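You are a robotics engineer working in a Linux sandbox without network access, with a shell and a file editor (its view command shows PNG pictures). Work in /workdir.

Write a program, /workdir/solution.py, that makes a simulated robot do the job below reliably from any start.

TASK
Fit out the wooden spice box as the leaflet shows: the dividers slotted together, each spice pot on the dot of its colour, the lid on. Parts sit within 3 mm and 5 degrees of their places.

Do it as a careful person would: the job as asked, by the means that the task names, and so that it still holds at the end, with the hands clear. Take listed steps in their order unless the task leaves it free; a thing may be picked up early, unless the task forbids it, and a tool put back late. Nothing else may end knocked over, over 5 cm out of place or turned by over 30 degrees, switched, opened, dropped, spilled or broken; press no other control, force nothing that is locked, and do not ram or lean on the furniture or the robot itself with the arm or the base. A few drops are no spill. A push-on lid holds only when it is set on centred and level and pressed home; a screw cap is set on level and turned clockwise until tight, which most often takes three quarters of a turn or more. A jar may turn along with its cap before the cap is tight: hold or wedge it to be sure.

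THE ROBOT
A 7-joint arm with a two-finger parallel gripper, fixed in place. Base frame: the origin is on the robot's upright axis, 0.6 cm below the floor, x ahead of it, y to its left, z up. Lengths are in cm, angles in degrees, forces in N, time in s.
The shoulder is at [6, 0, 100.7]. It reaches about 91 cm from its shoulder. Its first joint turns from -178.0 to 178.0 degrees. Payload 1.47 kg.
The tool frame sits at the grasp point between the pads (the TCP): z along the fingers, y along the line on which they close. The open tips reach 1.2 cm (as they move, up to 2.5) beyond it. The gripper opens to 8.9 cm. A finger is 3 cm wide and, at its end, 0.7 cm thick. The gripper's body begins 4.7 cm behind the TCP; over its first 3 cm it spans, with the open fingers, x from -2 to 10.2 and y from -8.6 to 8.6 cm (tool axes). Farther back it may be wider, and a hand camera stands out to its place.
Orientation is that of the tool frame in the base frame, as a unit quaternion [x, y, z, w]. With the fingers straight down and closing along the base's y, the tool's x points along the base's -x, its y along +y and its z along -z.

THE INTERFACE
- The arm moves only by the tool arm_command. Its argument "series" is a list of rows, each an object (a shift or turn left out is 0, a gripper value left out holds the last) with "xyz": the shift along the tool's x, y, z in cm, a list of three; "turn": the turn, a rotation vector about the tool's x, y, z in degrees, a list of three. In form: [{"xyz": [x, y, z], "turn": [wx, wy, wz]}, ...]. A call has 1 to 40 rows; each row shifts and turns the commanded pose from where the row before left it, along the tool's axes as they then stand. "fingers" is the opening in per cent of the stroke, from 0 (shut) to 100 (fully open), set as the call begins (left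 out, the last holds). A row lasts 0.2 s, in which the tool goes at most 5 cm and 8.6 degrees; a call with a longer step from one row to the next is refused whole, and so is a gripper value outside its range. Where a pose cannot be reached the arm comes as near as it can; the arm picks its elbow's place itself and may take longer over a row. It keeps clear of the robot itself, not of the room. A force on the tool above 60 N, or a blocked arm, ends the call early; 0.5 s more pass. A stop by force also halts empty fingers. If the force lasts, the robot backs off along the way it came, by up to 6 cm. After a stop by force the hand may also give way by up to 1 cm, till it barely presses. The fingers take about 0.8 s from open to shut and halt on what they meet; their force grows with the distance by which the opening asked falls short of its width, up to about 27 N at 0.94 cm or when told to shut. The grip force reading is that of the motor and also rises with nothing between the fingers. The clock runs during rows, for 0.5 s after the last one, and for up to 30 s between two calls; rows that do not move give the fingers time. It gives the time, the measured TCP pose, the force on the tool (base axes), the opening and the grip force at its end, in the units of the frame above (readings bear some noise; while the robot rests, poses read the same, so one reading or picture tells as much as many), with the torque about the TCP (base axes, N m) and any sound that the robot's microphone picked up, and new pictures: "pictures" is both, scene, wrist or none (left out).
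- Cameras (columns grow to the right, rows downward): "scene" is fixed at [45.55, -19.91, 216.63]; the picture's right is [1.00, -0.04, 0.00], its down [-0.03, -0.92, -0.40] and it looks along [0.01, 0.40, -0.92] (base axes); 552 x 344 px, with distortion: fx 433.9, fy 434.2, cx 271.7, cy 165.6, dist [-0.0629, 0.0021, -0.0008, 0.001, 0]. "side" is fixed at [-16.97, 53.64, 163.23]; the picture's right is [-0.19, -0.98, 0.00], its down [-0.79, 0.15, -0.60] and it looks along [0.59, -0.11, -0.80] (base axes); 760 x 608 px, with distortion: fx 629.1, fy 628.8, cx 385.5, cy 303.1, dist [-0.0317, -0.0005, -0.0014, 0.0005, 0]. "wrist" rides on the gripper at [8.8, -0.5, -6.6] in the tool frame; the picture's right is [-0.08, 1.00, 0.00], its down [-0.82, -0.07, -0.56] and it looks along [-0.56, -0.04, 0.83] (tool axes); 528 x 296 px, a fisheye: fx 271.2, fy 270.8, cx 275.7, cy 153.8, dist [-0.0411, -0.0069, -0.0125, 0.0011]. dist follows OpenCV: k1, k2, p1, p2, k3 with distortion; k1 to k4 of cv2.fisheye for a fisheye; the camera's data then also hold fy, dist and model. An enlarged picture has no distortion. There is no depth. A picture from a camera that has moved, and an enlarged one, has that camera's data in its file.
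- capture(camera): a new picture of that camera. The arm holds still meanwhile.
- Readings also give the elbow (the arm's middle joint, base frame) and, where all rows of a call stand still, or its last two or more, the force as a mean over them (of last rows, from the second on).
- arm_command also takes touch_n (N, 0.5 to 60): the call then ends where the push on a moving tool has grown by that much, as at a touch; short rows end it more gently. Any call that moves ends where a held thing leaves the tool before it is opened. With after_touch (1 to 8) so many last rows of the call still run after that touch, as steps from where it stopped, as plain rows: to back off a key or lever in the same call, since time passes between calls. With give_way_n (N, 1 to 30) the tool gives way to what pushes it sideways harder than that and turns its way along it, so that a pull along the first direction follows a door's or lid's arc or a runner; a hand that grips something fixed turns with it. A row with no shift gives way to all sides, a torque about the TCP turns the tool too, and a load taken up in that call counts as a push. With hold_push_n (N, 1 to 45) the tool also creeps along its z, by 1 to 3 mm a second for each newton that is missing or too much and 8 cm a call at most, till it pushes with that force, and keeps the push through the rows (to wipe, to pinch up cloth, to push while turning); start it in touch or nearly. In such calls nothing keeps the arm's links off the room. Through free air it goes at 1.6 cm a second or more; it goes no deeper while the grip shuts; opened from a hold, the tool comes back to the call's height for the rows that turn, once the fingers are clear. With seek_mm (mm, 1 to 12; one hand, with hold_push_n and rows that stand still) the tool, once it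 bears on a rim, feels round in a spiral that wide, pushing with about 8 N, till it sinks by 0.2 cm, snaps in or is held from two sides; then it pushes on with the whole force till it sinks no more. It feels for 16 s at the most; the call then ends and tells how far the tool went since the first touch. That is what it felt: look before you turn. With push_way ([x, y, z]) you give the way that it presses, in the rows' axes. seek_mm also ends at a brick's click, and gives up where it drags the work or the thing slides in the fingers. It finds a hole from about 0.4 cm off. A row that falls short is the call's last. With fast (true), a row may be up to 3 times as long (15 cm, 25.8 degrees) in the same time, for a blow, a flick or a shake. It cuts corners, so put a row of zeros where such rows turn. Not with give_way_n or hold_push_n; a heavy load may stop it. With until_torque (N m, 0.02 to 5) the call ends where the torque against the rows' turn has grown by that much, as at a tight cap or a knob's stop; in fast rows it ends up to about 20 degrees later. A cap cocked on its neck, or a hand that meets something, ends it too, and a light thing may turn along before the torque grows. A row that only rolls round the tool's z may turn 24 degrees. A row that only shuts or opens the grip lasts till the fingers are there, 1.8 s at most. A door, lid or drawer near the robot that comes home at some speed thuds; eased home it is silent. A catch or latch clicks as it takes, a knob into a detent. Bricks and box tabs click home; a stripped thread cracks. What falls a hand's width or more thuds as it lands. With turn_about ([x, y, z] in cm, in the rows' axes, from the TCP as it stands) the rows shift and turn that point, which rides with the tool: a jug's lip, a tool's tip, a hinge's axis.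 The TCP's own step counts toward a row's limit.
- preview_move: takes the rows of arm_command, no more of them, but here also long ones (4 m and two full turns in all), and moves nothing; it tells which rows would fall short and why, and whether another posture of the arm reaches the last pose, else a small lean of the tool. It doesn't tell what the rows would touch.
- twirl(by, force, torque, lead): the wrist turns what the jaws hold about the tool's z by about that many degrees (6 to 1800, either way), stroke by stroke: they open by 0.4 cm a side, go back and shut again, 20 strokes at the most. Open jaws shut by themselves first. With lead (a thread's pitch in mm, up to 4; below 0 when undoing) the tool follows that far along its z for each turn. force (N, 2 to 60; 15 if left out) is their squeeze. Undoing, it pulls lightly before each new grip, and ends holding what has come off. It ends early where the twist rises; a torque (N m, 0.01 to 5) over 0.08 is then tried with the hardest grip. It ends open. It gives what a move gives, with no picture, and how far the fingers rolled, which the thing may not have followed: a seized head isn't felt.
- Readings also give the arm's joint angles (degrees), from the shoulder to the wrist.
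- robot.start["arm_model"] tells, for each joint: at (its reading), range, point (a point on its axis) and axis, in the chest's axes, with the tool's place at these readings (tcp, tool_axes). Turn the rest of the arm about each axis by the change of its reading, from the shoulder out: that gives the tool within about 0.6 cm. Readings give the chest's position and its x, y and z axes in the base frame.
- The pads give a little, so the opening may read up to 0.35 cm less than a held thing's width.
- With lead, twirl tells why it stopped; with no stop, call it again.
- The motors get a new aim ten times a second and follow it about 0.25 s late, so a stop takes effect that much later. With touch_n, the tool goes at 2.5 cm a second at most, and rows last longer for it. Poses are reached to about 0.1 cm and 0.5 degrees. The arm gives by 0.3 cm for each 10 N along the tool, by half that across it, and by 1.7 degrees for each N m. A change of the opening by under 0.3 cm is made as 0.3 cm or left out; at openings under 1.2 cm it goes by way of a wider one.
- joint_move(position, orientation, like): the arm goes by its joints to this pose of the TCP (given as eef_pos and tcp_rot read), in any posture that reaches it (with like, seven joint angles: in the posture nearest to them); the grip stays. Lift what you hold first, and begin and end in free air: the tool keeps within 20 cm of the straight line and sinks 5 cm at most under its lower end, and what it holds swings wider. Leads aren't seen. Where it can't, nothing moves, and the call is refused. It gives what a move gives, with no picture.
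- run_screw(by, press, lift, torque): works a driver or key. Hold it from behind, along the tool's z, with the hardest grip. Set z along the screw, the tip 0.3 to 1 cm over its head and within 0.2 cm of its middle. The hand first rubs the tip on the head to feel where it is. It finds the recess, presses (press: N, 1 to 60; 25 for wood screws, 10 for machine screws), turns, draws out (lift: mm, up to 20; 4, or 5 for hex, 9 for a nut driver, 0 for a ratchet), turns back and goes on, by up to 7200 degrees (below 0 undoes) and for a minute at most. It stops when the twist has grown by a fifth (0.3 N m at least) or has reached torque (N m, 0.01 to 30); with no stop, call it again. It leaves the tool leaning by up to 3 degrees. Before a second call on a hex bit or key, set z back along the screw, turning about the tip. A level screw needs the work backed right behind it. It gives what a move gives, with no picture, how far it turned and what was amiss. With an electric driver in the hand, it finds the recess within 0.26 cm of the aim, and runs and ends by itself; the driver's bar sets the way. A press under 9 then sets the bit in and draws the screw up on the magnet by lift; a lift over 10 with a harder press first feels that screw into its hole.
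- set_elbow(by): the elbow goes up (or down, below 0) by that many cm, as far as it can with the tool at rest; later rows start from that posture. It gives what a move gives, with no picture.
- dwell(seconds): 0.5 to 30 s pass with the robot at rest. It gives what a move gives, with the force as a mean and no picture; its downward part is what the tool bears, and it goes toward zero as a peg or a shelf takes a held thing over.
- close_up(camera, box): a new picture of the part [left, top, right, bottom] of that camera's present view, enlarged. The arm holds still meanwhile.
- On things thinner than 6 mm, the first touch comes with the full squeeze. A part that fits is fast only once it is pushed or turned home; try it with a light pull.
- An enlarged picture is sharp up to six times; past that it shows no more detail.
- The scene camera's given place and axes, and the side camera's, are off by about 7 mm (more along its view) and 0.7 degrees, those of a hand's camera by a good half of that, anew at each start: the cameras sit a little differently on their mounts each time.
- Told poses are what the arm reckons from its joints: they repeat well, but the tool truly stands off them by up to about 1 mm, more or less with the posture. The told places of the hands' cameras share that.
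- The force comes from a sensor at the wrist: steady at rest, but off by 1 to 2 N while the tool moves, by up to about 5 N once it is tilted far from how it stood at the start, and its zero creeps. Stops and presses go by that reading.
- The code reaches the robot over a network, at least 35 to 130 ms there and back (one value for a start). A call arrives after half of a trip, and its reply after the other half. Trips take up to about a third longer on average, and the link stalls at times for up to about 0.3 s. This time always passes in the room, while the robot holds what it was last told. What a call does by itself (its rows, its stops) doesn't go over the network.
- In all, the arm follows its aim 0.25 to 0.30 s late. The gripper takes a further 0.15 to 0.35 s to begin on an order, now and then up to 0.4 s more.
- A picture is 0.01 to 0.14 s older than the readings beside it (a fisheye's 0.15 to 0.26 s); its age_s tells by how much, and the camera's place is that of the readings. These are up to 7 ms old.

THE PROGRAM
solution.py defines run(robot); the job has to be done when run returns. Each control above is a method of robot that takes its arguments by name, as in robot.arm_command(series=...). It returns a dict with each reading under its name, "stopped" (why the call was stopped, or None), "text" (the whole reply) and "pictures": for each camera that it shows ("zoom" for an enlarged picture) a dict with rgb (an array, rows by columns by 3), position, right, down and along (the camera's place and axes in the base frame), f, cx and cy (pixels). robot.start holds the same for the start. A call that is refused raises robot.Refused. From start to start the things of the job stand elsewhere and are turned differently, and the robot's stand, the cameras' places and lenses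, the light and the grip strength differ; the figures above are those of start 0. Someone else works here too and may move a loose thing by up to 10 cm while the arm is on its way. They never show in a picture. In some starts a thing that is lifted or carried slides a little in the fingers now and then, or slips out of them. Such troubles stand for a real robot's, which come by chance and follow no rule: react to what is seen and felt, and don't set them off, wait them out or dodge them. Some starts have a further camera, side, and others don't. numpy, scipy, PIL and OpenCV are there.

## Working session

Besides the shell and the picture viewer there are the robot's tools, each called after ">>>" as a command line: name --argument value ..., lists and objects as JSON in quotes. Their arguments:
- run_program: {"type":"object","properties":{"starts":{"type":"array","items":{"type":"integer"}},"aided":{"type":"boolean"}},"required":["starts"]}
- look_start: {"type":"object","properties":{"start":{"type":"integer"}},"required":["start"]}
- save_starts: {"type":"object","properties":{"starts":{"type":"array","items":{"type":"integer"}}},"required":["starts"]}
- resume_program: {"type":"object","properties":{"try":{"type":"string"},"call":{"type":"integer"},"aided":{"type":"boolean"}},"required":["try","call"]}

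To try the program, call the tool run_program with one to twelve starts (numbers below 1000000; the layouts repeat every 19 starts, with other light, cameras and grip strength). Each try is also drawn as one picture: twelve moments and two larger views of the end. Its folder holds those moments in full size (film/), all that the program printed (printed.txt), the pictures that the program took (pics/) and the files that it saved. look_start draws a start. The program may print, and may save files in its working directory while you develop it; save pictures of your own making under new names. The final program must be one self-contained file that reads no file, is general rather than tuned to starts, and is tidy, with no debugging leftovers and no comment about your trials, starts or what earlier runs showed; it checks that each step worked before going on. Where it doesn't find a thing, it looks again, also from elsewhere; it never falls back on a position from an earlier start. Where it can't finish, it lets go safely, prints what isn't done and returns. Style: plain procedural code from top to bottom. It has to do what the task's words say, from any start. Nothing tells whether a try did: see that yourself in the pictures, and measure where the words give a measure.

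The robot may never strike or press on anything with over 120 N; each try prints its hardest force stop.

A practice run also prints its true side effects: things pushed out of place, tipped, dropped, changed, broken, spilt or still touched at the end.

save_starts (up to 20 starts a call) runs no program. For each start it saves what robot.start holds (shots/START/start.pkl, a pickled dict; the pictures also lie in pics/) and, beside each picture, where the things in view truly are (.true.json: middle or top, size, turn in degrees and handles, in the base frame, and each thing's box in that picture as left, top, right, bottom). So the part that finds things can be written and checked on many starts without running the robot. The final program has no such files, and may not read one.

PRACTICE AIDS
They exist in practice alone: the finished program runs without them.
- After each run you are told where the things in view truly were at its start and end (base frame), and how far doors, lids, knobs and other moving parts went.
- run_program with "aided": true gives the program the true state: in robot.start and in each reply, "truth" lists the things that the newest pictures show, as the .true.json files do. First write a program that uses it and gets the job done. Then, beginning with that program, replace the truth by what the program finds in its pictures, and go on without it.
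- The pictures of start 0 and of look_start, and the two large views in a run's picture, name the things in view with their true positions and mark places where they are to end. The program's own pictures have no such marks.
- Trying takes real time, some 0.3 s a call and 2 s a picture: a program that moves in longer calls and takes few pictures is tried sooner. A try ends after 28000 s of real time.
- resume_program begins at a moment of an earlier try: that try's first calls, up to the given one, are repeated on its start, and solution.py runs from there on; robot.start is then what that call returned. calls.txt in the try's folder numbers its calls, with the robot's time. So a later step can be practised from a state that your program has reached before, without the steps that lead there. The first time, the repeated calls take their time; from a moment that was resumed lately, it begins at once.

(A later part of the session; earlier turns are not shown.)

>>> run_program --starts '[4000,4001,4002,4003,4004,4005,4006,4007,4008,4009]'

```text
start 4000: the program ran to its end; ended at 656 s after 380 calls; force stops 0; side effects: none; picture: runs/026_start4000/film.png
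truly, at the start (base frame, cm): wooden spice box middle [60.9, 28.9, 75.8], turned -48.0 degrees; pale divider middle [72.5, 4.0, 75.9], turned 122.0 degrees; dark divider middle [66.7, 0.4, 75.9], turned 122.0 degrees; pale divider middle [69.6, 2.2, 75.9], turned 122.0 degrees; dark divider middle [63.9, -1.4, 75.9], turned 122.0 degrees; yellow spice pot middle [51.3, 52.2, 76.4], turned -101.0 degrees; red spice pot middle [29.0, 52.8, 76.4], turned 132.0 degrees; green spice pot middle [33.8, 45.4, 76.4], turned -152.0 degrees; black spice pot middle [36.4, 57.1, 76.4], turned -103.0 degrees; white spice pot middle [41.0, 63.8, 76.4], turned 131.0 degrees; brown spice pot middle [45.6, 47.5, 76.4], turned 160.0 degrees; pink spice pot middle [40.8, 41.8, 76.4], turned -97.0 degrees; orange spice pot middle [40.0, 50.4, 76.4], turned 95.0 degrees; purple spice pot middle [45.5, 57.5, 76.4], turned 155.0 degrees; spice box lid middle [85.7, 12.1, 77.1], turned -54.0 degrees; divider rest middle [68.2, 1.3, 74.6], turned -58.0 degrees
truly, at the end (base frame, cm): wooden spice box middle [60.9, 29.0, 75.8], turned -48.0 degrees; pale divider middle [63.4, 31.3, 76.1], turned 132.0 degrees; dark divider middle [58.6, 31.5, 76.1], turned -138.0 degrees; pale divider middle [58.4, 26.7, 76.1], turned 132.0 degrees; dark divider middle [63.2, 26.5, 76.1], turned -138.0 degrees; yellow spice pot middle [61.4, 38.5, 76.8], turned -93.0 degrees; red spice pot middle [65.7, 33.5, 76.8], turned 166.0 degrees; green spice pot middle [70.3, 28.6, 76.8], turned -124.0 degrees; black spice pot middle [56.4, 34.0, 76.8], turned -58.0 degrees; white spice pot middle [61.0, 28.9, 76.8], turned 106.0 degrees; brown spice pot middle [65.4, 24.0, 76.8], turned 157.0 degrees;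 pink spice pot middle [51.5, 29.5, 76.8], turned -70.0 degrees; orange spice pot middle [56.0, 24.5, 76.8], turned 141.0 degrees; purple spice pot middle [60.5, 19.5, 76.8], turned -152.0 degrees; spice box lid middle [60.9, 29.1, 79.3], turned -48.0 degrees; white parts tray middle [40.8, 52.1, 74.4], turned -52.0 degrees
The spice box is fitted out.

start 4001: the program ran to its end; ended at 667 s after 381 calls; force stops 0; side effects: none; picture: runs/026_start4001/film.png
truly, at the start (base frame, cm): wooden spice box middle [48.5, -25.5, 76.6], turned -92.0 degrees; pale divider middle [31.4, -50.0, 76.7], turned 84.0 degrees; dark divider middle [38.3, -49.6, 76.7], turned -95.0 degrees; pale divider middle [34.9, -49.3, 76.7], turned -95.0 degrees; dark divider middle [41.7, -49.9, 76.7], turned -95.0 degrees; yellow spice pot middle [53.5, 4.4, 77.2], turned -12.0 degrees; red spice pot middle [44.5, 13.9, 77.2], turned -87.0 degrees; green spice pot middle [45.0, 0.0, 77.2], turned -153.0 degrees; black spice pot middle [34.8, -2.3, 77.2], turned -123.0 degrees; white spice pot middle [45.4, 7.4, 77.2], turned -24.0 degrees; brown spice pot middle [37.5, 16.7, 77.2], turned 48.0 degrees; pink spice pot middle [51.5, -3.7, 77.2], turned 96.0 degrees; orange spice pot middle [53.1, 11.6, 77.2], turned -149.0 degrees; purple spice pot middle [35.2, 8.2, 77.2], turned -3.0 degrees; spice box lid middle [60.5, -54.7, 77.8], turned -91.0 degrees; white parts tray middle [45.2, 6.1, 75.2], turned -94.0 degrees
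truly, at the end (base frame, cm): wooden spice box middle [48.5, -25.6, 76.6], turned -92.0 degrees; pale divider middle [51.9, -25.8, 76.9], turned 88.0 degrees; dark divider middle [48.6, -22.3, 76.9], turned -2.0 degrees; pale divider middle [45.2, -25.5, 76.9], turned -92.0 degrees; dark divider middle [48.4, -29.0, 76.9], turned -2.0 degrees; yellow spice pot middle [55.6, -19.2, 77.6], turned 35.0 degrees; red spice pot middle [55.2, -25.9, 77.6], turned -64.0 degrees; green spice pot middle [55.1, -32.7, 77.6], turned -120.0 degrees; black spice pot middle [48.9, -19.0, 77.6], turned -116.0 degrees; white spice pot middle [48.6, -25.7, 77.6], turned 9.0 degrees; brown spice pot middle [48.3, -32.3, 77.6], turned 74.0 degrees; pink spice pot middle [42.2, -18.8, 77.6], turned 143.0 degrees; orange spice pot middle [41.9, -25.5, 77.6], turned -100.0 degrees; purple spice pot middle [41.5, -32.1, 77.6], turned 14.0 degrees; spice box lid middle [48.6, -25.7, 80.0], turned -92.0 degrees; leaflet middle [85.3, -17.7, 87.8], turned -86.0 degrees
The spice box is fitted out.

start 4002: the program ran to its end; ended at 699 s after 402 calls; force stops 0; side effects: none; picture: runs/026_start4002/film.png
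truly, at the start (base frame, cm): wooden spice box middle [48.0, -14.4, 75.4], turned -89.0 degrees; pale divider middle [31.5, -41.1, 75.5], turned 92.0 degrees; dark divider middle [34.9, -41.0, 75.5], turned 92.0 degrees; pale divider middle [38.3, -40.9, 75.5], turned 92.0 degrees; dark divider middle [41.7, -40.7, 75.5], turned 92.0 degrees; yellow spice pot middle [53.0, 16.6, 76.1], turned -115.0 degrees; red spice pot middle [36.6, 8.0, 76.1], turned 97.0 degrees; green spice pot middle [38.2, 22.6, 76.1], turned 55.0 degrees; black spice pot middle [39.2, 14.0, 76.1], turned 83.0 degrees; white spice pot middle [44.6, 23.8, 76.1], turned 153.0 degrees; brown spice pot middle [54.6, 8.1, 76.1], turned 150.0 degrees; pink spice pot middle [45.6, 16.5, 76.1], turned -10.0 degrees; orange spice pot middle [55.7, 23.3, 76.1], turned 7.0 degrees; purple spice pot middle [44.3, 6.3, 76.1], turned -34.0 degrees; spice box lid middle [57.1, -43.5, 76.7], turned -92.0 degrees; divider rest middle [36.6, -40.9, 74.2], turned -88.0 degrees
truly, at the end (base frame, cm): wooden spice box middle [48.1, -14.4, 75.4], turned -89.0 degrees; pale divider middle [44.7, -14.5, 75.7], turned 91.0 degrees; dark divider middle [48.1, -11.1, 75.7], turned -179.0 degrees; pale divider middle [51.4, -14.4, 75.7], turned 91.0 degrees; dark divider middle [48.2, -17.8, 75.7], turned -179.0 degrees; yellow spice pot middle [54.6, -7.6, 76.4], turned -89.0 degrees; red spice pot middle [54.9, -14.3, 76.4], turned 128.0 degrees; green spice pot middle [54.8, -21.0, 76.4], turned 35.0 degrees; black spice pot middle [48.0, -7.7, 76.4], turned 89.0 degrees; white spice pot middle [48.0, -14.4, 76.4], turned -172.0 degrees; brown spice pot middle [48.2, -21.0, 76.4], turned -153.0 degrees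; pink spice pot middle [41.3, -7.8, 76.4], turned 24.0 degrees; orange spice pot middle [41.5, -14.5, 76.4], turned 58.0 degrees; purple spice pot middle [41.5, -21.2, 76.4], turned 3.0 degrees; spice box lid middle [48.1, -14.5, 78.9], turned -89.0 degrees; leaflet middle [81.5, -4.3, 86.7], turned -97.0 degrees
The spice box is fitted out.

start 4003: the program ran to its end; ended at 661 s after 374 calls; force stops 0; side effects: none; picture: runs/026_start4003/film.png
truly, at the start (base frame, cm): wooden spice box middle [55.0, 33.2, 76.9], turned -40.0 degrees; pale divider middle [63.8, 3.4, 77.0], turned 132.0 degrees; dark divider middle [66.4, 5.7, 77.0], turned 132.0 degrees; pale divider middle [68.9, 7.9, 77.0], turned 132.0 degrees; dark divider middle [71.4, 10.2, 77.0], turned 132.0 degrees; yellow spice pot middle [22.1, 47.4, 77.5], turned -8.0 degrees; red spice pot middle [31.6, 48.2, 77.5], turned -165.0 degrees; green spice pot middle [35.9, 56.9, 77.5], turned -108.0 degrees; black spice pot middle [33.0, 37.2, 77.5], turned -71.0 degrees; white spice pot middle [40.3, 50.2, 77.5], turned 133.0 degrees; brown spice pot middle [36.4, 43.8, 77.5], turned -53.0 degrees; pink spice pot middle [27.9, 59.4, 77.5], turned 150.0 degrees; orange spice pot middle [25.9, 53.4, 77.5], turned -38.0 degrees; purple spice pot middle [26.2, 40.1, 77.5], turned -142.0 degrees; spice box lid middle [85.1, 22.1, 78.2], turned -43.0 degrees; white parts tray middle [31.0, 49.0, 75.6], turned -37.0 degrees
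truly, at the end (base frame, cm): wooden spice box middle [55.4, 33.4, 76.9], turned -40.0 degrees; pale divider middle [53.2, 30.9, 77.2], turned 140.0 degrees; dark divider middle [52.8, 35.6, 77.2], turned -130.0 degrees; pale divider middle [57.5, 36.0, 77.2], turned 140.0 degrees; dark divider middle [58.0, 31.3, 77.2], turned -130.0 degrees; yellow spice pot middle [54.6, 42.8, 77.9], turned -15.0 degrees; red spice pot middle [59.6, 38.5, 77.9], turned -133.0 degrees; green spice pot middle [64.8, 34.3, 77.9], turned -55.0 degrees; black spice pot middle [50.3, 37.7, 77.9], turned -80.0 degrees; white spice pot middle [55.5, 33.4, 77.9], turned 132.0 degrees; brown spice pot middle [60.5, 29.1, 77.9], turned -24.0 degrees; pink spice pot middle [46.0, 32.5, 77.9], turned 115.0 degrees; orange spice pot middle [51.0, 28.2, 77.9], turned -3.0 degrees; purple spice pot middle [56.2, 24.0, 77.9], turned -131.0 degrees; spice box lid middle [55.4, 33.4, 80.4], turned -40.0 degrees; leaflet middle [69.3, 66.4, 88.2], turned -48.0 degrees
The spice box is fitted out.

start 4004: the program ran to its end; ended at 677 s after 382 calls; force stops 0; side effects: none; picture: runs/026_start4004/film.png
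truly, at the start (base frame, cm): wooden spice box middle [47.1, -20.8, 76.0], turned -86.0 degrees; pale divider middle [30.2, -49.0, 76.1], turned 101.0 degrees; dark divider middle [36.9, -47.7, 76.1], turned -79.0 degrees; pale divider middle [33.6, -48.4, 76.1], turned -79.0 degrees; dark divider middle [40.2, -47.0, 76.1], turned 101.0 degrees; yellow spice pot middle [46.6, 19.5, 76.6], turned 18.0 degrees; red spice pot middle [52.6, 4.5, 76.6], turned 61.0 degrees; green spice pot middle [44.1, 10.4, 76.6], turned -132.0 degrees; black spice pot middle [44.9, 1.6, 76.6], turned 35.0 degrees; white spice pot middle [52.1, 12.9, 76.6], turned -171.0 degrees; brown spice pot middle [52.8, 21.5, 76.6], turned -136.0 degrees; pink spice pot middle [35.4, 11.9, 76.6], turned -30.0 degrees; orange spice pot middle [35.5, 1.0, 76.6], turned -85.0 degrees; purple spice pot middle [36.0, 18.8, 76.6], turned -20.0 degrees; spice box lid middle [56.9, -47.9, 77.2], turned -88.0 degrees; white parts tray middle [45.0, 11.1, 74.6], turned -90.0 degrees
truly, at the end (base frame, cm): wooden spice box middle [47.3, -20.8, 76.0], turned -86.0 degrees; pale divider middle [43.9, -21.1, 76.3], turned 94.0 degrees; dark divider middle [47.0, -17.5, 76.3], turned 5.0 degrees; pale divider middle [50.6, -20.6, 76.3], turned -86.0 degrees; dark divider middle [47.6, -24.2, 76.3], turned -176.0 degrees; yellow spice pot middle [53.5, -13.7, 77.0], turned -8.0 degrees; red spice pot middle [54.0, -20.3, 77.0], turned 115.0 degrees; green spice pot middle [54.7, -27.0, 77.0], turned -87.0 degrees; black spice pot middle [46.9, -14.2, 77.0], turned 73.0 degrees; white spice pot middle [47.4, -20.9, 77.0], turned -117.0 degrees; brown spice pot middle [47.7, -27.5, 77.0], turned -84.0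 degrees; pink spice pot middle [40.1, -14.7, 77.0], turned -3.0 degrees; orange spice pot middle [40.7, -21.4, 77.0], turned -67.0 degrees; purple spice pot middle [41.1, -28.1, 77.0], turned 8.0 degrees; spice box lid middle [47.4, -20.9, 79.4], turned -86.0 degrees; leaflet middle [84.1, -9.2, 87.2], turned -86.0 degrees
The spice box is fitted out.

start 4005: the program ran to its end; ended at 685 s after 379 calls; force stops 0; side effects: none; picture: runs/026_start4005/film.png
truly, at the start (base frame, cm): wooden spice box middle [52.2, 21.7, 77.0], turned -41.0 degrees; pale divider middle [66.3, -3.1, 77.1], turned 130.0 degrees; dark divider middle [58.4, -9.6, 77.1], turned -50.0 degrees; pale divider middle [61.1, -7.4, 77.1], turned 130.0 degrees; dark divider middle [63.7, -5.2, 77.1], turned -50.0 degrees; yellow spice pot middle [42.6, 41.7, 77.5], turned 112.0 degrees; red spice pot middle [27.2, 55.8, 77.5], turned 8.0 degrees; green spice pot middle [29.6, 43.4, 77.5], turned -141.0 degrees; black spice pot middle [33.4, 36.8, 77.5], turned -53.0 degrees; white spice pot middle [29.9, 30.5, 77.5], turned -159.0 degrees; brown spice pot middle [36.5, 47.5, 77.5], turned 52.0 degrees; pink spice pot middle [22.1, 46.1, 77.5], turned 21.0 degrees; orange spice pot middle [22.2, 38.3, 77.5], turned 129.0 degrees; purple spice pot middle [15.5, 43.2, 77.5], turned -131.0 degrees; spice box lid middle [78.9, 8.9, 78.2], turned -49.0 degrees; white parts tray middle [29.0, 42.6, 75.6], turned -46.0 degrees
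truly, at the end (base frame, cm): wooden spice box middle [52.2, 21.7, 77.0], turned -41.0 degrees; pale divider middle [54.3, 24.2, 77.3], turned 139.0 degrees; dark divider middle [54.8, 19.5, 77.3], turned 49.0 degrees; pale divider middle [50.0, 19.1, 77.3], turned 139.0 degrees; dark divider middle [49.7, 23.9, 77.3], turned 49.0 degrees; yellow spice pot middle [51.4, 31.2, 78.0], turned 178.0 degrees; red spice pot middle [56.6, 26.8, 78.0], turned 64.0 degrees; green spice pot middle [61.6, 22.3, 78.0], turned -99.0 degrees; black spice pot middle [47.1, 26.1, 78.0], turned -61.0 degrees; white spice pot middle [52.3, 21.7, 78.0], turned -137.0 degrees; brown spice pot middle [57.3, 17.3, 78.0], turned 108.0 degrees; pink spice pot middle [42.6, 20.9, 78.0], turned 44.0 degrees; orange spice pot middle [47.9, 16.6, 78.0], turned 156.0 degrees; purple spice pot middle [52.8, 12.2, 78.0], turned -104.0 degrees; spice box lid middle [52.2, 21.7, 80.4], turned -41.0 degrees; leaflet middle [67.7, 53.0, 88.2], turned -44.0 degrees
The spice box is fitted out.

start 4006: the program ran to its end; ended at 672 s after 384 calls; force stops 0; side effects: none; picture: runs/026_start4006/film.png
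truly, at the start (base frame, cm): wooden spice box middle [49.8, -8.5, 76.5], turned -84.0 degrees; pale divider middle [46.3, -37.5, 76.6], turned -83.0 degrees; dark divider middle [39.6, -38.3, 76.6], turned 97.0 degrees; pale divider middle [43.0, -37.9, 76.6], turned 97.0 degrees; dark divider middle [36.2, -38.7, 76.6], turned -83.0 degrees; yellow spice pot middle [38.2, 12.0, 77.1], turned 96.0 degrees; red spice pot middle [43.1, 23.8, 77.1], turned 5.0 degrees; green spice pot middle [50.9, 29.1, 77.1], turned 107.0 degrees; black spice pot middle [34.9, 31.1, 77.1], turned 47.0 degrees; white spice pot middle [52.8, 22.0, 77.1], turned 73.0 degrees; brown spice pot middle [35.3, 18.8, 77.1], turned 53.0 degrees; pink spice pot middle [42.5, 30.4, 77.1], turned -62.0 degrees; orange spice pot middle [52.6, 15.1, 77.1], turned 46.0 degrees; purple spice pot middle [46.2, 15.7, 77.1], turned -37.0 degrees; spice box lid middle [65.1, -35.0, 77.8], turned -80.0 degrees; white parts tray middle [44.5, 21.9, 75.2], turned -84.0 degrees
truly, at the end (base frame, cm): wooden spice box middle [49.8, -8.5, 76.5], turned -84.0 degrees; pale divider middle [53.1, -8.1, 76.8], turned -83.0 degrees; dark divider middle [50.2, -11.8, 76.8], turned -174.0 degrees; pale divider middle [46.4, -8.9, 76.8], turned 97.0 degrees; dark divider middle [49.4, -5.1, 76.8], turned 6.0 degrees; yellow spice pot middle [55.7, -1.1, 77.5], turned 117.0 degrees; red spice pot middle [56.4, -7.7, 77.5], turned 43.0 degrees; green spice pot middle [57.3, -14.4, 77.5], turned 155.0 degrees; black spice pot middle [49.0, -1.9, 77.5], turned 71.0 degrees; white spice pot middle [49.9, -8.4, 77.5], turned 130.0 degrees; brown spice pot middle [50.7, -15.1, 77.5], turned 72.0 degrees; pink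 spice pot middle [42.5, -2.5, 77.5], turned -21.0 degrees; orange spice pot middle [43.1, -9.2, 77.5], turned 49.0 degrees; purple spice pot middle [43.9, -15.9, 77.5], turned 3.0 degrees; spice box lid middle [49.9, -8.4, 80.0], turned -84.0 degrees; leaflet middle [81.9, 3.4, 87.8], turned -83.0 degrees
The spice box is fitted out.

start 4007: the program ran to its end; ended at 686 s after 382 calls; force stops 0; side effects: none; picture: runs/026_start4007/film.png
truly, at the start (base frame, cm): wooden spice box middle [44.3, 36.1, 76.4], turned -39.0 degrees; pale divider middle [55.1, 5.2, 76.5], turned 135.0 degrees; dark divider middle [57.6, 7.6, 76.5], turned 135.0 degrees; pale divider middle [60.0, 10.0, 76.5], turned 135.0 degrees; dark divider middle [62.4, 12.4, 76.5], turned 135.0 degrees; yellow spice pot middle [27.5, 48.7, 77.0], turned -179.0 degrees; red spice pot middle [20.6, 64.8, 77.0], turned -28.0 degrees; green spice pot middle [13.4, 59.3, 77.0], turned -19.0 degrees; black spice pot middle [19.9, 40.3, 77.0], turned -127.0 degrees; white spice pot middle [15.4, 47.2, 77.0], turned -171.0 degrees; brown spice pot middle [7.3, 50.3, 77.0], turned -90.0 degrees; pink spice pot middle [19.9, 53.6, 77.0], turned -74.0 degrees; orange spice pot middle [32.1, 55.3, 77.0], turned 173.0 degrees; purple spice pot middle [26.1, 57.5, 77.0], turned -86.0 degrees; spice box lid middle [73.7, 27.8, 77.7], turned -38.0 degrees; divider rest middle [58.8, 8.8, 75.2], turned -45.0 degrees
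truly, at the end (base frame, cm): wooden spice box middle [44.4, 36.2, 76.4], turned -39.0 degrees; pale divider middle [42.3, 33.6, 76.7], turned 141.0 degrees; dark divider middle [41.9, 38.3, 76.7], turned -129.0 degrees; pale divider middle [46.5, 38.8, 76.7], turned 141.0 degrees; dark divider middle [47.0, 34.1, 76.7], turned -129.0 degrees; yellow spice pot middle [43.5, 45.6, 77.4], turned -140.0 degrees; red spice pot middle [48.7, 41.4, 77.4], turned 20.0 degrees; green spice pot middle [53.9, 37.1, 77.4], turned 24.0 degrees; black spice pot middle [39.2, 40.5, 77.4], turned -112.0 degrees; white spice pot middle [44.4, 36.2, 77.4], turned -144.0 degrees; brown spice pot middle [49.7, 31.9, 77.4], turned -63.0 degrees; pink spice pot middle [35.0, 35.2, 77.4], turned -54.0 degrees; orange spice pot middle [40.3, 31.1, 77.4], turned -126.0 degrees; purple spice pot middle [45.4, 26.8, 77.4], turned -31.0 degrees; spice box lid middle [44.5, 36.2, 79.9], turned -39.0 degrees; white parts tray middle [21.0, 52.6, 75.1], turned -39.0 degrees
The spice box is fitted out.

start 4008: the program ran to its end; ended at 781 s after 421 calls; force stops 0; side effects: none; picture: runs/026_start4008/film.png
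truly, at the start (base frame, cm): wooden spice box middle [55.2, 31.2, 76.1], turned -45.0 degrees; pale divider middle [65.4, 1.7, 76.2], turned -46.0 degrees; dark divider middle [70.3, 6.5, 76.2], turned -46.0 degrees; pale divider middle [67.9, 4.1, 76.2], turned 134.0 degrees; dark divider middle [63.0, -0.6, 76.2], turned 134.0 degrees; yellow spice pot middle [26.0, 44.2, 76.7], turned 139.0 degrees; red spice pot middle [31.5, 49.9, 76.7], turned 160.0 degrees; green spice pot middle [29.3, 56.5, 76.7], turned -122.0 degrees; black spice pot middle [36.3, 55.9, 76.7], turned 92.0 degrees; white spice pot middle [43.2, 50.6, 76.7], turned 8.0 degrees; brown spice pot middle [36.5, 44.9, 76.7], turned 11.0 degrees; pink spice pot middle [34.4, 63.3, 76.7], turned -97.0 degrees; orange spice pot middle [31.9, 40.8, 76.7], turned -171.0 degrees; purple spice pot middle [20.3, 49.7, 76.7], turned 46.0 degrees; spice box lid middle [83.9, 17.0, 77.4], turned -46.0 degrees; divider rest middle [66.7, 2.9, 74.9], turned -46.0 degrees
truly, at the end (base frame, cm): wooden spice box middle [55.2, 31.2, 76.1], turned -45.0 degrees; pale divider middle [52.9, 28.9, 76.4], turned -44.0 degrees; dark divider middle [52.7, 33.6, 76.4], turned 45.0 degrees; pale divider middle [57.6, 33.6, 76.4], turned 136.0 degrees; dark divider middle [57.6, 28.9, 76.4], turned -135.0 degrees; yellow spice pot middle [55.2, 40.8, 77.1], turned 164.0 degrees; red spice pot middle [59.9, 36.0, 77.1], turned -162.0 degrees; green spice pot middle [64.8, 31.4, 77.1], turned -79.0 degrees; black spice pot middle [50.5, 35.9, 77.1], turned 141.0 degrees; white spice pot middle [55.3, 31.3, 77.1], turned 65.0 degrees; brown spice pot middle [60.0, 26.5, 77.1], turned 10.0 degrees; pink spice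 pot middle [45.8, 31.3, 77.1], turned -39.0 degrees; orange spice pot middle [50.6, 26.5, 77.1], turned -141.0 degrees; purple spice pot middle [55.3, 21.8, 77.1], turned 73.0 degrees; spice box lid middle [55.3, 31.2, 79.6], turned -45.0 degrees; white parts tray middle [32.8, 50.5, 74.8], turned -49.0 degrees
The spice box is fitted out.

start 4009: the program ran to its end; ended at 721 s after 401 calls; force stops 0; side effects: none; picture: runs/026_start4009/film.png
truly, at the start (base frame, cm): wooden spice box middle [53.1, 39.1, 76.6], turned -45.0 degrees; pale divider middle [60.5, 6.8, 76.7], turned 128.0 degrees; dark divider middle [63.2, 8.9, 76.7], turned 128.0 degrees; pale divider middle [68.5, 13.1, 76.7], turned -52.0 degrees; dark divider middle [65.9, 11.0, 76.7], turned -52.0 degrees; yellow spice pot middle [29.9, 56.9, 77.2], turned 14.0 degrees; red spice pot middle [41.7, 55.5, 77.2], turned -169.0 degrees; green spice pot middle [33.7, 62.2, 77.2], turned -30.0 degrees; black spice pot middle [31.7, 41.9, 77.2], turned 106.0 degrees; white spice pot middle [17.1, 53.3, 77.2], turned -47.0 degrees; brown spice pot middle [37.3, 51.3, 77.2], turned 62.0 degrees; pink spice pot middle [24.9, 61.4, 77.2], turned 107.0 degrees; orange spice pot middle [28.2, 67.7, 77.2], turned 132.0 degrees; purple spice pot middle [25.8, 48.8, 77.2], turned 49.0 degrees; spice box lid middle [84.2, 25.5, 77.9], turned -35.0 degrees; divider rest middle [64.5, 9.9, 75.4], turned -52.0 degrees
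truly, at the end (base frame, cm): wooden spice box middle [53.1, 39.1, 76.6], turned -45.0 degrees; pale divider middle [50.7, 36.8, 76.9], turned 135.0 degrees; dark divider middle [50.7, 41.5, 76.9], turned -135.0 degrees; pale divider middle [55.4, 41.6, 76.9], turned -45.0 degrees; dark divider middle [55.5, 36.8, 76.9], turned 45.0 degrees; yellow spice pot middle [53.0, 48.7, 77.6], turned 7.0 degrees; red spice pot middle [57.8, 43.8, 77.6], turned 173.0 degrees; green spice pot middle [62.6, 39.1, 77.6], turned 14.0 degrees; black spice pot middle [48.4, 43.8, 77.6], turned 107.0 degrees; white spice pot middle [53.2, 39.0, 77.6], turned -25.0 degrees; brown spice pot middle [57.9, 34.3, 77.6], turned 114.0 degrees; pink spice pot middle [43.7, 39.1, 77.6], turned 95.0 degrees; orange spice pot middle [48.4, 34.3, 77.6], turned 110.0 degrees; purple spice pot middle [53.3, 29.7, 77.6], turned 61.0 degrees; spice box lid middle [53.1, 39.2, 80.1], turned -45.0 degrees; white parts tray middle [30.0, 55.8, 75.3], turned -39.0 degrees
The spice box is fitted out.
```

```bash
cd /workdir && ls runs/026_start4000 && sed -n 1,420p solution.py
```

```text
calls.txt
film
film.png
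pics
printed.txt
solution.py
"""Fits out the spice box: pale dividers, dark dividers, nine pots, lid.

Lengths are in cm and angles in degrees. A pose is a 4 x 4 matrix in the base frame.
The box's frame lies in the middle of its floor, with y pointing away from the label.
The frame of a divider, a pot or the lid lies in the middle of its top.
"""
from itertools import product
from types import SimpleNamespace

import cv2
import numpy as np
from numpy.linalg import inv, norm
from scipy.ndimage import gaussian_filter1d, maximum_filter
from scipy.optimize import least_squares, linear_sum_assignment
from scipy.spatial.transform import Rotation

# The kit. Heights in the box count from its floor.
FLOOR, PITCH, DOT_RADIUS = 0.8, 6.7, 1.7
WALL_IN, WALL_OUT, WALL_TOP = 9.75, 10.5, 3.2
BOX_HALF, LEDGE_TOP = 11.35, 1.2
DIVIDER_HALF, DIVIDER_THICK, DIVIDER_HIGH, REST_FLOOR = 9.65, 0.6, 3.0, 0.6
POT_RADIUS, POT_MOUTH, POT_HIGH, TRAY_FLOOR = 2.45, 2.33, 4.4, 0.4
LID_WINDOW, LID_HIGH, LID_TOP, KNOB_RADIUS, KNOB_HIGH = 9.37, 3.7, 5.1, 1.4, 2.8

# The dots in the leaflet's order, from the back row to the front, with their rough colours.
SPICES = {
    "yellow": (190, 150, 40), "red": (160, 50, 55), "green": (85, 135, 65),
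    "black": (45, 48, 50), "white": (205, 210, 205), "brown": (110, 85, 68),
    "pink": (180, 140, 155), "orange": (200, 105, 55), "purple": (90, 60, 120),
}
COLOURS = {
    "floor": (95, 135, 145), "wood": (95, 62, 55), "brass": (198, 165, 62),
    "pale": (219, 200, 154), "dark": (63, 65, 69),
}
COOLER = (-1, 0.75, 0.5)  # the change of colour from wood to the blue floor or to a green ground

EDGE, PAINT, METAL = 0, 12, 13  # the layers of a picture's evidence; edges take twelve, one for each direction
FINE = (0.35, 0.2, 0.12)  # how far from their places the edges of a part are sought, round by round
LOOKOUTS = [(x, y, 3) for y in (-8, 12) for x in (28, -28, 0)]  # where parts are sought, in the box's frame
MOST_SEARCHES = 40  # for fallen parts, before the job is given up

UP = np.array([0.0, 0.0, 1.0])
SHUT, PINCH, OPEN = 0.0, 2.7, 8.9  # gaps between the fingers
HOVER = 4.5  # how far over a grip the hand is lined up
FINGER_OUTLINE = ((0, 0), (0, 0.35), (0, 0.7), (1.5, 0.85), (3, 1.0), (4.2, 1.8), (6, 3.3))  # from the tip; from the pad
LEAST_TURN, LEAST_SHIFT = 1.3, 0.3  # the arm rounds smaller rows off


# ---------------------------------------------------------------- geometry

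def pose(xyz=(0, 0, 0), turn=(0, 0, 0)):
    matrix = np.eye(4)
    matrix[:3, :3] = cv2.Rodrigues(np.radians(np.array(turn, float)))[0]
    matrix[:3, 3] = xyz
    return matrix


def level(xyz, yaw=0.0):
    return pose(xyz, (0, 0, yaw))


def hand(xyz, yaw, lean=0.0):
    """Fingers down, the camera on the side that yaw points to; lean swings the tips that way."""
    return level(xyz, yaw) @ pose(turn=(0, -lean, 0)) @ pose(turn=(180, 0, 0))


def raised(matrix, height):
    return pose(UP * height) @ matrix


def place(matrix):
    return matrix[:3, 3].copy()


def turn_of(matrix):
    return Rotation.from_matrix(matrix[:3, :3]).as_rotvec(degrees=True)


def bearing(vector):
    return np.degrees(np.arctan2(vector[1], vector[0]))


def yaw_of(matrix):
    return bearing(matrix[:3, 0])


def tilt_of(matrix):
    return np.degrees(np.arccos(np.clip(matrix[2, 2], -1, 1)))


def wrap(angle, period=360.0):
    return (angle + period / 2) % period - period / 2


def moved(matrix, points):
    return np.asarray(points, float) @ matrix[:3, :3].T + matrix[:3, 3]


def ring(count):
    angles = np.arange(count) * 2 * np.pi / count
    return np.c_[np.cos(angles), np.sin(angles), np.zeros(count)]


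def block(xs, ys, zs):
    return np.array([(x, y, z) for x in xs for y in ys for z in zs], float)


def drum(radius, low, high):
    return np.vstack([ring(16) * radius + UP * low, ring(16) * radius + UP * high])


def four_sides():
    return [level((0, 0, 0), yaw) for yaw in (0, 90, 180, 270)]


def dot_of(colour):
    row, column = divmod(list(SPICES).index(colour), 3)
    return np.array([column - 1, 1 - row, 0]) * PITCH


def parts_in_order():
    """The parts as the leaflet lists them.

    seat: the part's pose in the box; turns: the ways round that it may go in; high: its height;
    solids: convex pieces that enclose it; width and opening: the fingers' gap on it and before they take it;
    entry: how far above its seat it is carried and lined up, and play: how closely;
    engaged: the height above its seat below which nothing is left in its way;
    shake: the steps in which its pose is sought after a fall, and plain: the score at which it counts as seen.
    Filled in later are stood and pictures: the room that it took up and the scene before it was taken;
    laid: its pose when it was last put aside; sits: its pose in the box as measured.
    """
    divider = dict(kind="divider", turns=(0, 180), high=DIVIDER_HIGH, width=DIVIDER_THICK, opening=2.2,
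                   entry=4.8, play=0.06, engaged=2.0, shake=(3, 1, 1, 30, 8, 8), plain=13,
                   solids=[block((-DIVIDER_HALF, DIVIDER_HALF), (-0.5, 0.5), (0.1, -DIVIDER_HIGH))])
    pot = dict(kind="pot", turns=(45, 135, 225, 315), high=POT_HIGH, width=2 * POT_RADIUS, opening=6.0,
               entry=5.6, play=0.09, engaged=1.4, shake=(1, 1, 1, 25, 25, 0), plain=8.5,
               solids=[drum(POT_RADIUS + 0.25, -POT_HIGH, 0.1)])
    bar = block((LID_WINDOW - 0.3, BOX_HALF + 0.3), (-BOX_HALF, BOX_HALF), (0, -LID_HIGH))
    lid = dict(kind="lid", turns=(0, 90, 180, 270), high=LID_HIGH, width=2 * KNOB_RADIUS, opening=4.5,
               entry=4.4, play=0.1, engaged=1.0, shake=(1, 1, 1, 6, 6, 6), plain=12,
               solids=[moved(side, bar) for side in four_sides()] + [drum(KNOB_RADIUS + 0.2, 0, KNOB_HIGH)])
    parts = [dict(divider, name=f"{side} {colour} divider", colour=colour,
                  seat=level((0, 0, DIVIDER_HIGH), yaw) @ pose((0, PITCH / 2, 0)))
             for side, colour, yaw in (("back", "pale", 0), ("front", "pale", 180),
                                       ("left", "dark", 90), ("right", "dark", 270))]
    parts += [dict(pot, name=f"{colour} pot", colour=colour, seat=pose(dot_of(colour) + UP * POT_HIGH))
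              for colour in SPICES]
    parts += [dict(lid, name="lid", colour="brass", seat=pose(UP * LID_TOP))]
    return [SimpleNamespace(**part, stood=[], pictures=[], laid=None, sits=None) for part in parts]


# ---------------------------------------------------------------- the arm

def note(job, reply, aim=None):
    """Keeps a reply's readings and the commanded pose; tells whether the call ran to its end."""
    job.tool = job.aim = pose(reply["eef_pos"], Rotation.from_quat(reply["tcp_rot"]).as_rotvec(degrees=True))
    job.readings = reply
    done = not reply["stopped"] and "out of reach" not in reply["text"]
    if done and aim is not None:
        lag = inv(aim) @ job.tool
        job.aim = aim @ pose(0.35 * place(lag), 0.35 * turn_of(lag))
    return done


def tip_reach(width):
    """How far the finger tips stand beyond the TCP; the fingers swing on links."""
    return np.sqrt(5.5 ** 2 - (width / 2 - 0.9) ** 2) - 3.0


def outward(job, xyz):
    return bearing(xyz - job.shoulder)


def in_reach(job, goal, spare=1.2):
    points = np.array(job.model["point"])
    stretch = norm(points[3] - points[1]) + norm(points[5] - points[3])
    wrist = np.array(job.model["tool_axes"]) @ (points[5] - job.model["tcp"])
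    shoulder = moved(inv(goal), job.shoulder)
    needed = np.hypot(norm(shoulder[:2]) - norm(wrist[:2]), shoulder[2] - wrist[2])
    return 17 < needed < stretch - spare


def posture(job, goal):
    """Joint angles for a pose with the elbow up and the wrist unflipped."""
    model = job.model
    heading = outward(job, place(goal))
    angles = np.array([heading, 20, 0, 100, 0, 55, wrap(heading - yaw_of(goal))])
    for _ in range(60):
        chain, axes, points = job.chest, [], []
        for axis, point, change in zip(np.array(model["axis"]), np.array(model["point"]), angles - model["at"]):
            axes.append(chain[:3, :3] @ axis)
            points.append(moved(chain, point))
            chain = chain @ pose(point, axis * change) @ pose(-point)
        tcp = moved(chain, model["tcp"])
        twist = goal[:3, :3] @ model["tool_axes"] @ chain[:3, :3].T
        miss = np.r_[place(goal) - tcp, 20 * np.radians(turn_of(twist))]
        slope = np.hstack([np.cross(axes, tcp - points), 20 * np.array(axes)]).T
        step = np.linalg.solve(slope.T @ slope + np.diag([4, 4, 60, 4, 12, 4, 4]), slope.T @ miss)
        angles = angles + np.clip(np.degrees(step), -10, 10)
    return np.clip(angles, *np.array(model["range"]).T)


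def follow(job, path, **options):
    """Sends a list of poses as rows."""
    steps = [inv(before) @ after for before, after in zip([job.aim] + path, path)]
    rows = [{"xyz": place(step).tolist(), "turn": turn_of(step).tolist()} for step in steps]
    return all(note(job, job.robot.arm_command(series=rows[first:first + 40], **options), path[first:first + 40][-1])
               for first in range(0, len(rows), 40))


def line(job, start, goal, stride):
    """Poses along a straight line; the hand turns the way round that its last joint allows."""
    swing = wrap(yaw_of(goal) - yaw_of(start))
    heading = [outward(job, place(end)) for end in (start, goal)]
    roll = wrap(yaw_of(start) - heading[0]) + swing - wrap(heading[1] - heading[0])
    swing += wrap(roll) - roll
    rest = turn_of(inv(start) @ level((0, 0, 0), -swing) @ goal)
    shift = place(goal) - place(start)
    count = int(max(norm(shift) / stride, (abs(swing) + norm(rest)) / 7)) + 1
    turning = min(count, int(max(abs(swing), norm(rest)) / LEAST_TURN))
    path = []
    for index in range(1, count + 1):
        part = min(1, index / turning) if turning else 0
        path.append(level((0, 0, 0), swing * part) @ start @ pose(turn=rest * part))
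        path[-1][:3, 3] = place(start) + shift * index / count
    return path


def glide(job, goal, stride=3.5):
    """Moves straight through free air and ends with a row that is long enough to be exact."""
    near = level(place(goal) + UP * LEAST_SHIFT, LEAST_TURN) @ pose(-place(goal)) @ goal
    return follow(job, line(job, job.aim, raised(goal, LEAST_SHIFT), stride) + [near, goal, goal, goal])


def shift_by(job, shift, stride=2.0, **options):
    """Moves without turning."""
    count = max(1, int(norm(shift) / stride))
    return follow(job, [pose(np.array(shift) * (index + 1) / count) @ job.aim for index in range(count)], **options)


def rise_to(job, height):
    if height > job.tool[2, 3] + LEAST_SHIFT:
        shift_by(job, UP * (height - job.tool[2, 3]), 1.5)


def feel_down(job, height, force, stride=LEAST_SHIFT):
    """Lowers the TCP to a height; tells whether it got there without touching anything."""
    return shift_by(job, UP * (height - job.tool[2, 3]), stride, touch_n=force)


def travel(job, goal):
    """Takes the empty hand over the top of the work to a pose in free air."""
    clear = job.table + 15
    rise_to(job, clear)
    above = raised(goal, max(0, clear - goal[2, 3]))
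    like = posture(job, above)
    strayed = np.abs(posture(job, job.tool) - job.readings["joint angles"]).max() > 35
    if strayed or not glide(job, above, 4.5):
        rise_to(job, clear + 8)
        high = raised(goal, max(0, clear + 8 - goal[2, 3]))
        try:
            note(job, job.robot.joint_move(position=place(high).tolist(), like=like.tolist(),
                                           orientation=Rotation.from_matrix(high[:3, :3]).as_quat().tolist()))
        except job.robot.Refused:
            return False
        return glide(job, goal)
    return goal[2, 3] >= clear or glide(job, goal)


def set_fingers(job, width):
    """Opens or shuts the fingers and gives the width at which they stop."""
    follow(job, [job.aim] * 3, fingers=float(np.clip(100 * width / OPEN, 0, 100)))
    return job.readings["width"]


def least_lean(job, poses_for, leans=range(0, 66, 3)):
    """The first lean of the hand at which all of the poses for it are in reach."""
    for spare in (1.2, 0.4):
        for lean in leans:
            if all(in_reach(job, goal, spare) for goal in poses_for(lean)):
                return lean
    return None


# ---------------------------------------------------------------- pictures

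def told_camera(picture):
    left, _, right = np.linalg.svd(np.array([picture["right"], picture["down"], picture["along"]]).T)
    camera = pose(picture["position"])
    camera[:3, :3] = left @ right
    return camera


def close_up(job, camera, box):
    picture = job.robot.close_up(camera=camera, box=[int(side) for side in box])["pictures"]["zoom"]
    return SimpleNamespace(rgb=np.float32(picture["rgb"]), camera=told_camera(picture), f=picture["f"],
                           middle=np.array([picture["cx"], picture["cy"]]), fingers=[])


def look(job, spread=32.0):
    """An undistorted picture from the hand camera, spread degrees to either side."""
    lens = job.robot.start["pictures"]["wrist"]
    height, width = lens["rgb"].shape[:2]
    side = lens["f"] * np.radians(spread)
    middle = lens["cy"] + lens["f"] * np.radians(29 - tilt_of(job.mount))
    view = close_up(job, "wrist", [max(0, lens["cx"] - side), max(0, 2 * middle - height),
                                   min(width, lens["cx"] + side), min(height, 2 * middle)])
    job.tool = view.tool = view.camera @ inv(job.mount)
    view.camera = view.camera @ job.camera_error
    gap = job.readings["width"] / 2
    tip = tip_reach(2 * gap)
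    for sign in (-1, 1):
        finger = block((-1.7, 1.7), (sign * (gap - 0.05), sign * (gap + 1.3)), (tip + 0.2, tip - 5))
        knuckle = block((-2.0, 2.0), (sign * gap, sign * (gap + 4.5)), (tip - 4, tip - 7))
        view.fingers += [moved(view.tool, finger), moved(view.tool, knuckle)]
    view.fingers.append(moved(view.tool, block((-2, 2.7), (-8.6, 8.6), (-3.7, -6))))
    return view


def viewpoint(job, target, yaw, lean, distance):
    """The hand's pose that puts a point in the middle of its picture, clear of the fingers."""
    goal = hand((0, 0, 0), yaw, lean)
    ahead = place(job.mount @ job.camera_error) + distance * pose(turn=(0, -24, 0))[:3, 2]
    goal[:3, 3] = target - goal[:3, :3] @ ahead
    return goal


def look_at(job, target, distance=32.0, turn=0.0, lean=15, spread=32.0):
    """Looks at a point from above; None where the arm cannot get there."""
    yaw = outward(job, target) + turn
    lean = least_lean(job, lambda lean: [viewpoint(job, target, yaw, lean, distance)],
                      [*range(lean, 66, 3), *range(lean, -20, -3)])
    if lean is None or not travel(job, viewpoint(job, target, yaw, lean, distance)):
        return None
    return look(job, spread)


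def pixels(view, points):
    local = (points - view.camera[:3, 3]) @ view.camera[:3, :3]
    return view.f * local[..., :2] / np.maximum(local[..., 2:], 0.3) + view.middle


def colours_at(view, points):
    spots = np.float32(pixels(view, points))
    found = cv2.remap(view.rgb, spots.reshape(len(spots), -1, 2), None, cv2.INTER_LINEAR,
                      borderMode=cv2.BORDER_REPLICATE)
    return found.reshape(points.shape)


def clear_of(view, solids):
    """The pixels that lie clear of the picture's border, of the fingers and of some convex solids."""
    clear = np.zeros(view.rgb.shape[:2], np.uint8)
    clear[4:-4, 4:-4] = 1
    for solid in [*view.fingers, *solids]:
        cv2.fillConvexPoly(clear, cv2.convexHull(np.int32(pixels(view, solid))), 0)
    return clear


def in_sight(view, points, solids=()):
    spots = np.clip(pixels(view, points), 0, np.subtract(view.rgb.shape[1::-1], 1)).astype(int)
    return clear_of(view, solids)[spots[..., 1], spots[..., 0]] > 0


def shade(rgb):
    """Colours on a scale on which the light only adds a constant."""
    return np.log(np.float32(rgb) + 12)


def tinted(rgb):
    """Like shade, but with more weight on hue than on brightness."""
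    shades = shade(rgb)
    return shades - 0.75 * shades.mean(axis=-1, keepdims=True)


def grid(half_x, half_y, fineness):
    xs, ys = (np.arange(-round(half * fineness), round(half * fineness) + 1) / fineness for half in (half_x, half_y))
    return np.meshgrid(xs, ys)


def plan(view, frame, half, fineness):
    """The picture laid out on the xy plane of a frame: colours and the points that they belong to."""
    x, y = grid(half, half, fineness)
    points = moved(frame, np.dstack([x, y, 0 * x]))
    blur = 0.4 * view.f / norm(place(frame) - place(view.camera)) / fineness
    soft = SimpleNamespace(**{**vars(view), "rgb": cv2.GaussianBlur(view.rgb, (0, 0), blur)})
    return colours_at(soft, points), points


def search(view, middle, radius, yaws, pattern, fineness, feature, count=1, method=cv2.TM_CCORR):
    """The best matches (score, pose) of a level pattern within a radius of a point."""
    half = radius + norm(pattern.shape[:2]) / fineness / 2
    image, _ = plan(view, level(middle), half, fineness)
    centre, span = len(image) // 2, round(radius * fineness)
    rows, columns = pattern.shape[0] // 2 + span, pattern.shape[1] // 2 + span
    x, y = grid(radius, radius, fineness)
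    matches = []
    for yaw in yaws:
        turned = cv2.warpAffine(image, cv2.getRotationMatrix2D((centre, centre), float(yaw), 1), image.shape[:2],
                                borderMode=cv2.BORDER_REPLICATE)
        part = turned[centre - rows:centre + rows + 1, centre - columns:centre + columns + 1]
        scores = cv2.matchTemplate(np.float32(feature(part)), np.float32(pattern), method)
        scores[np.hypot(x, y) > radius] = -1
        for _ in range(count):
            best = np.unravel_index(scores.argmax(), scores.shape)
            matches.append((scores[best], level(middle, yaw) @ pose((x[best], y[best], 0))))
            scores[np.hypot((x - x[best]) / 6, y - y[best]) < 2] = -1
    kept = []
    for score, match in sorted(matches, key=lambda entry: -entry[0]):
        if len(kept) < count and all(norm(place(inv(other) @ match) / (6, 1, 1)) > 2 for _, other in kept):
            kept.append((score, match))
    return kept


def edge(points, across, along, change=(0, 0, 0)):
    """Edge points of a model: place, way out of the face, way along the edge, expected change of colour."""
    return np.stack(np.broadcast_arrays(np.array(points, float), across, along, change), axis=1)


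def circle_edge(middle, radius, count, change=(0, 0, 0)):
    spokes = ring(count)
```

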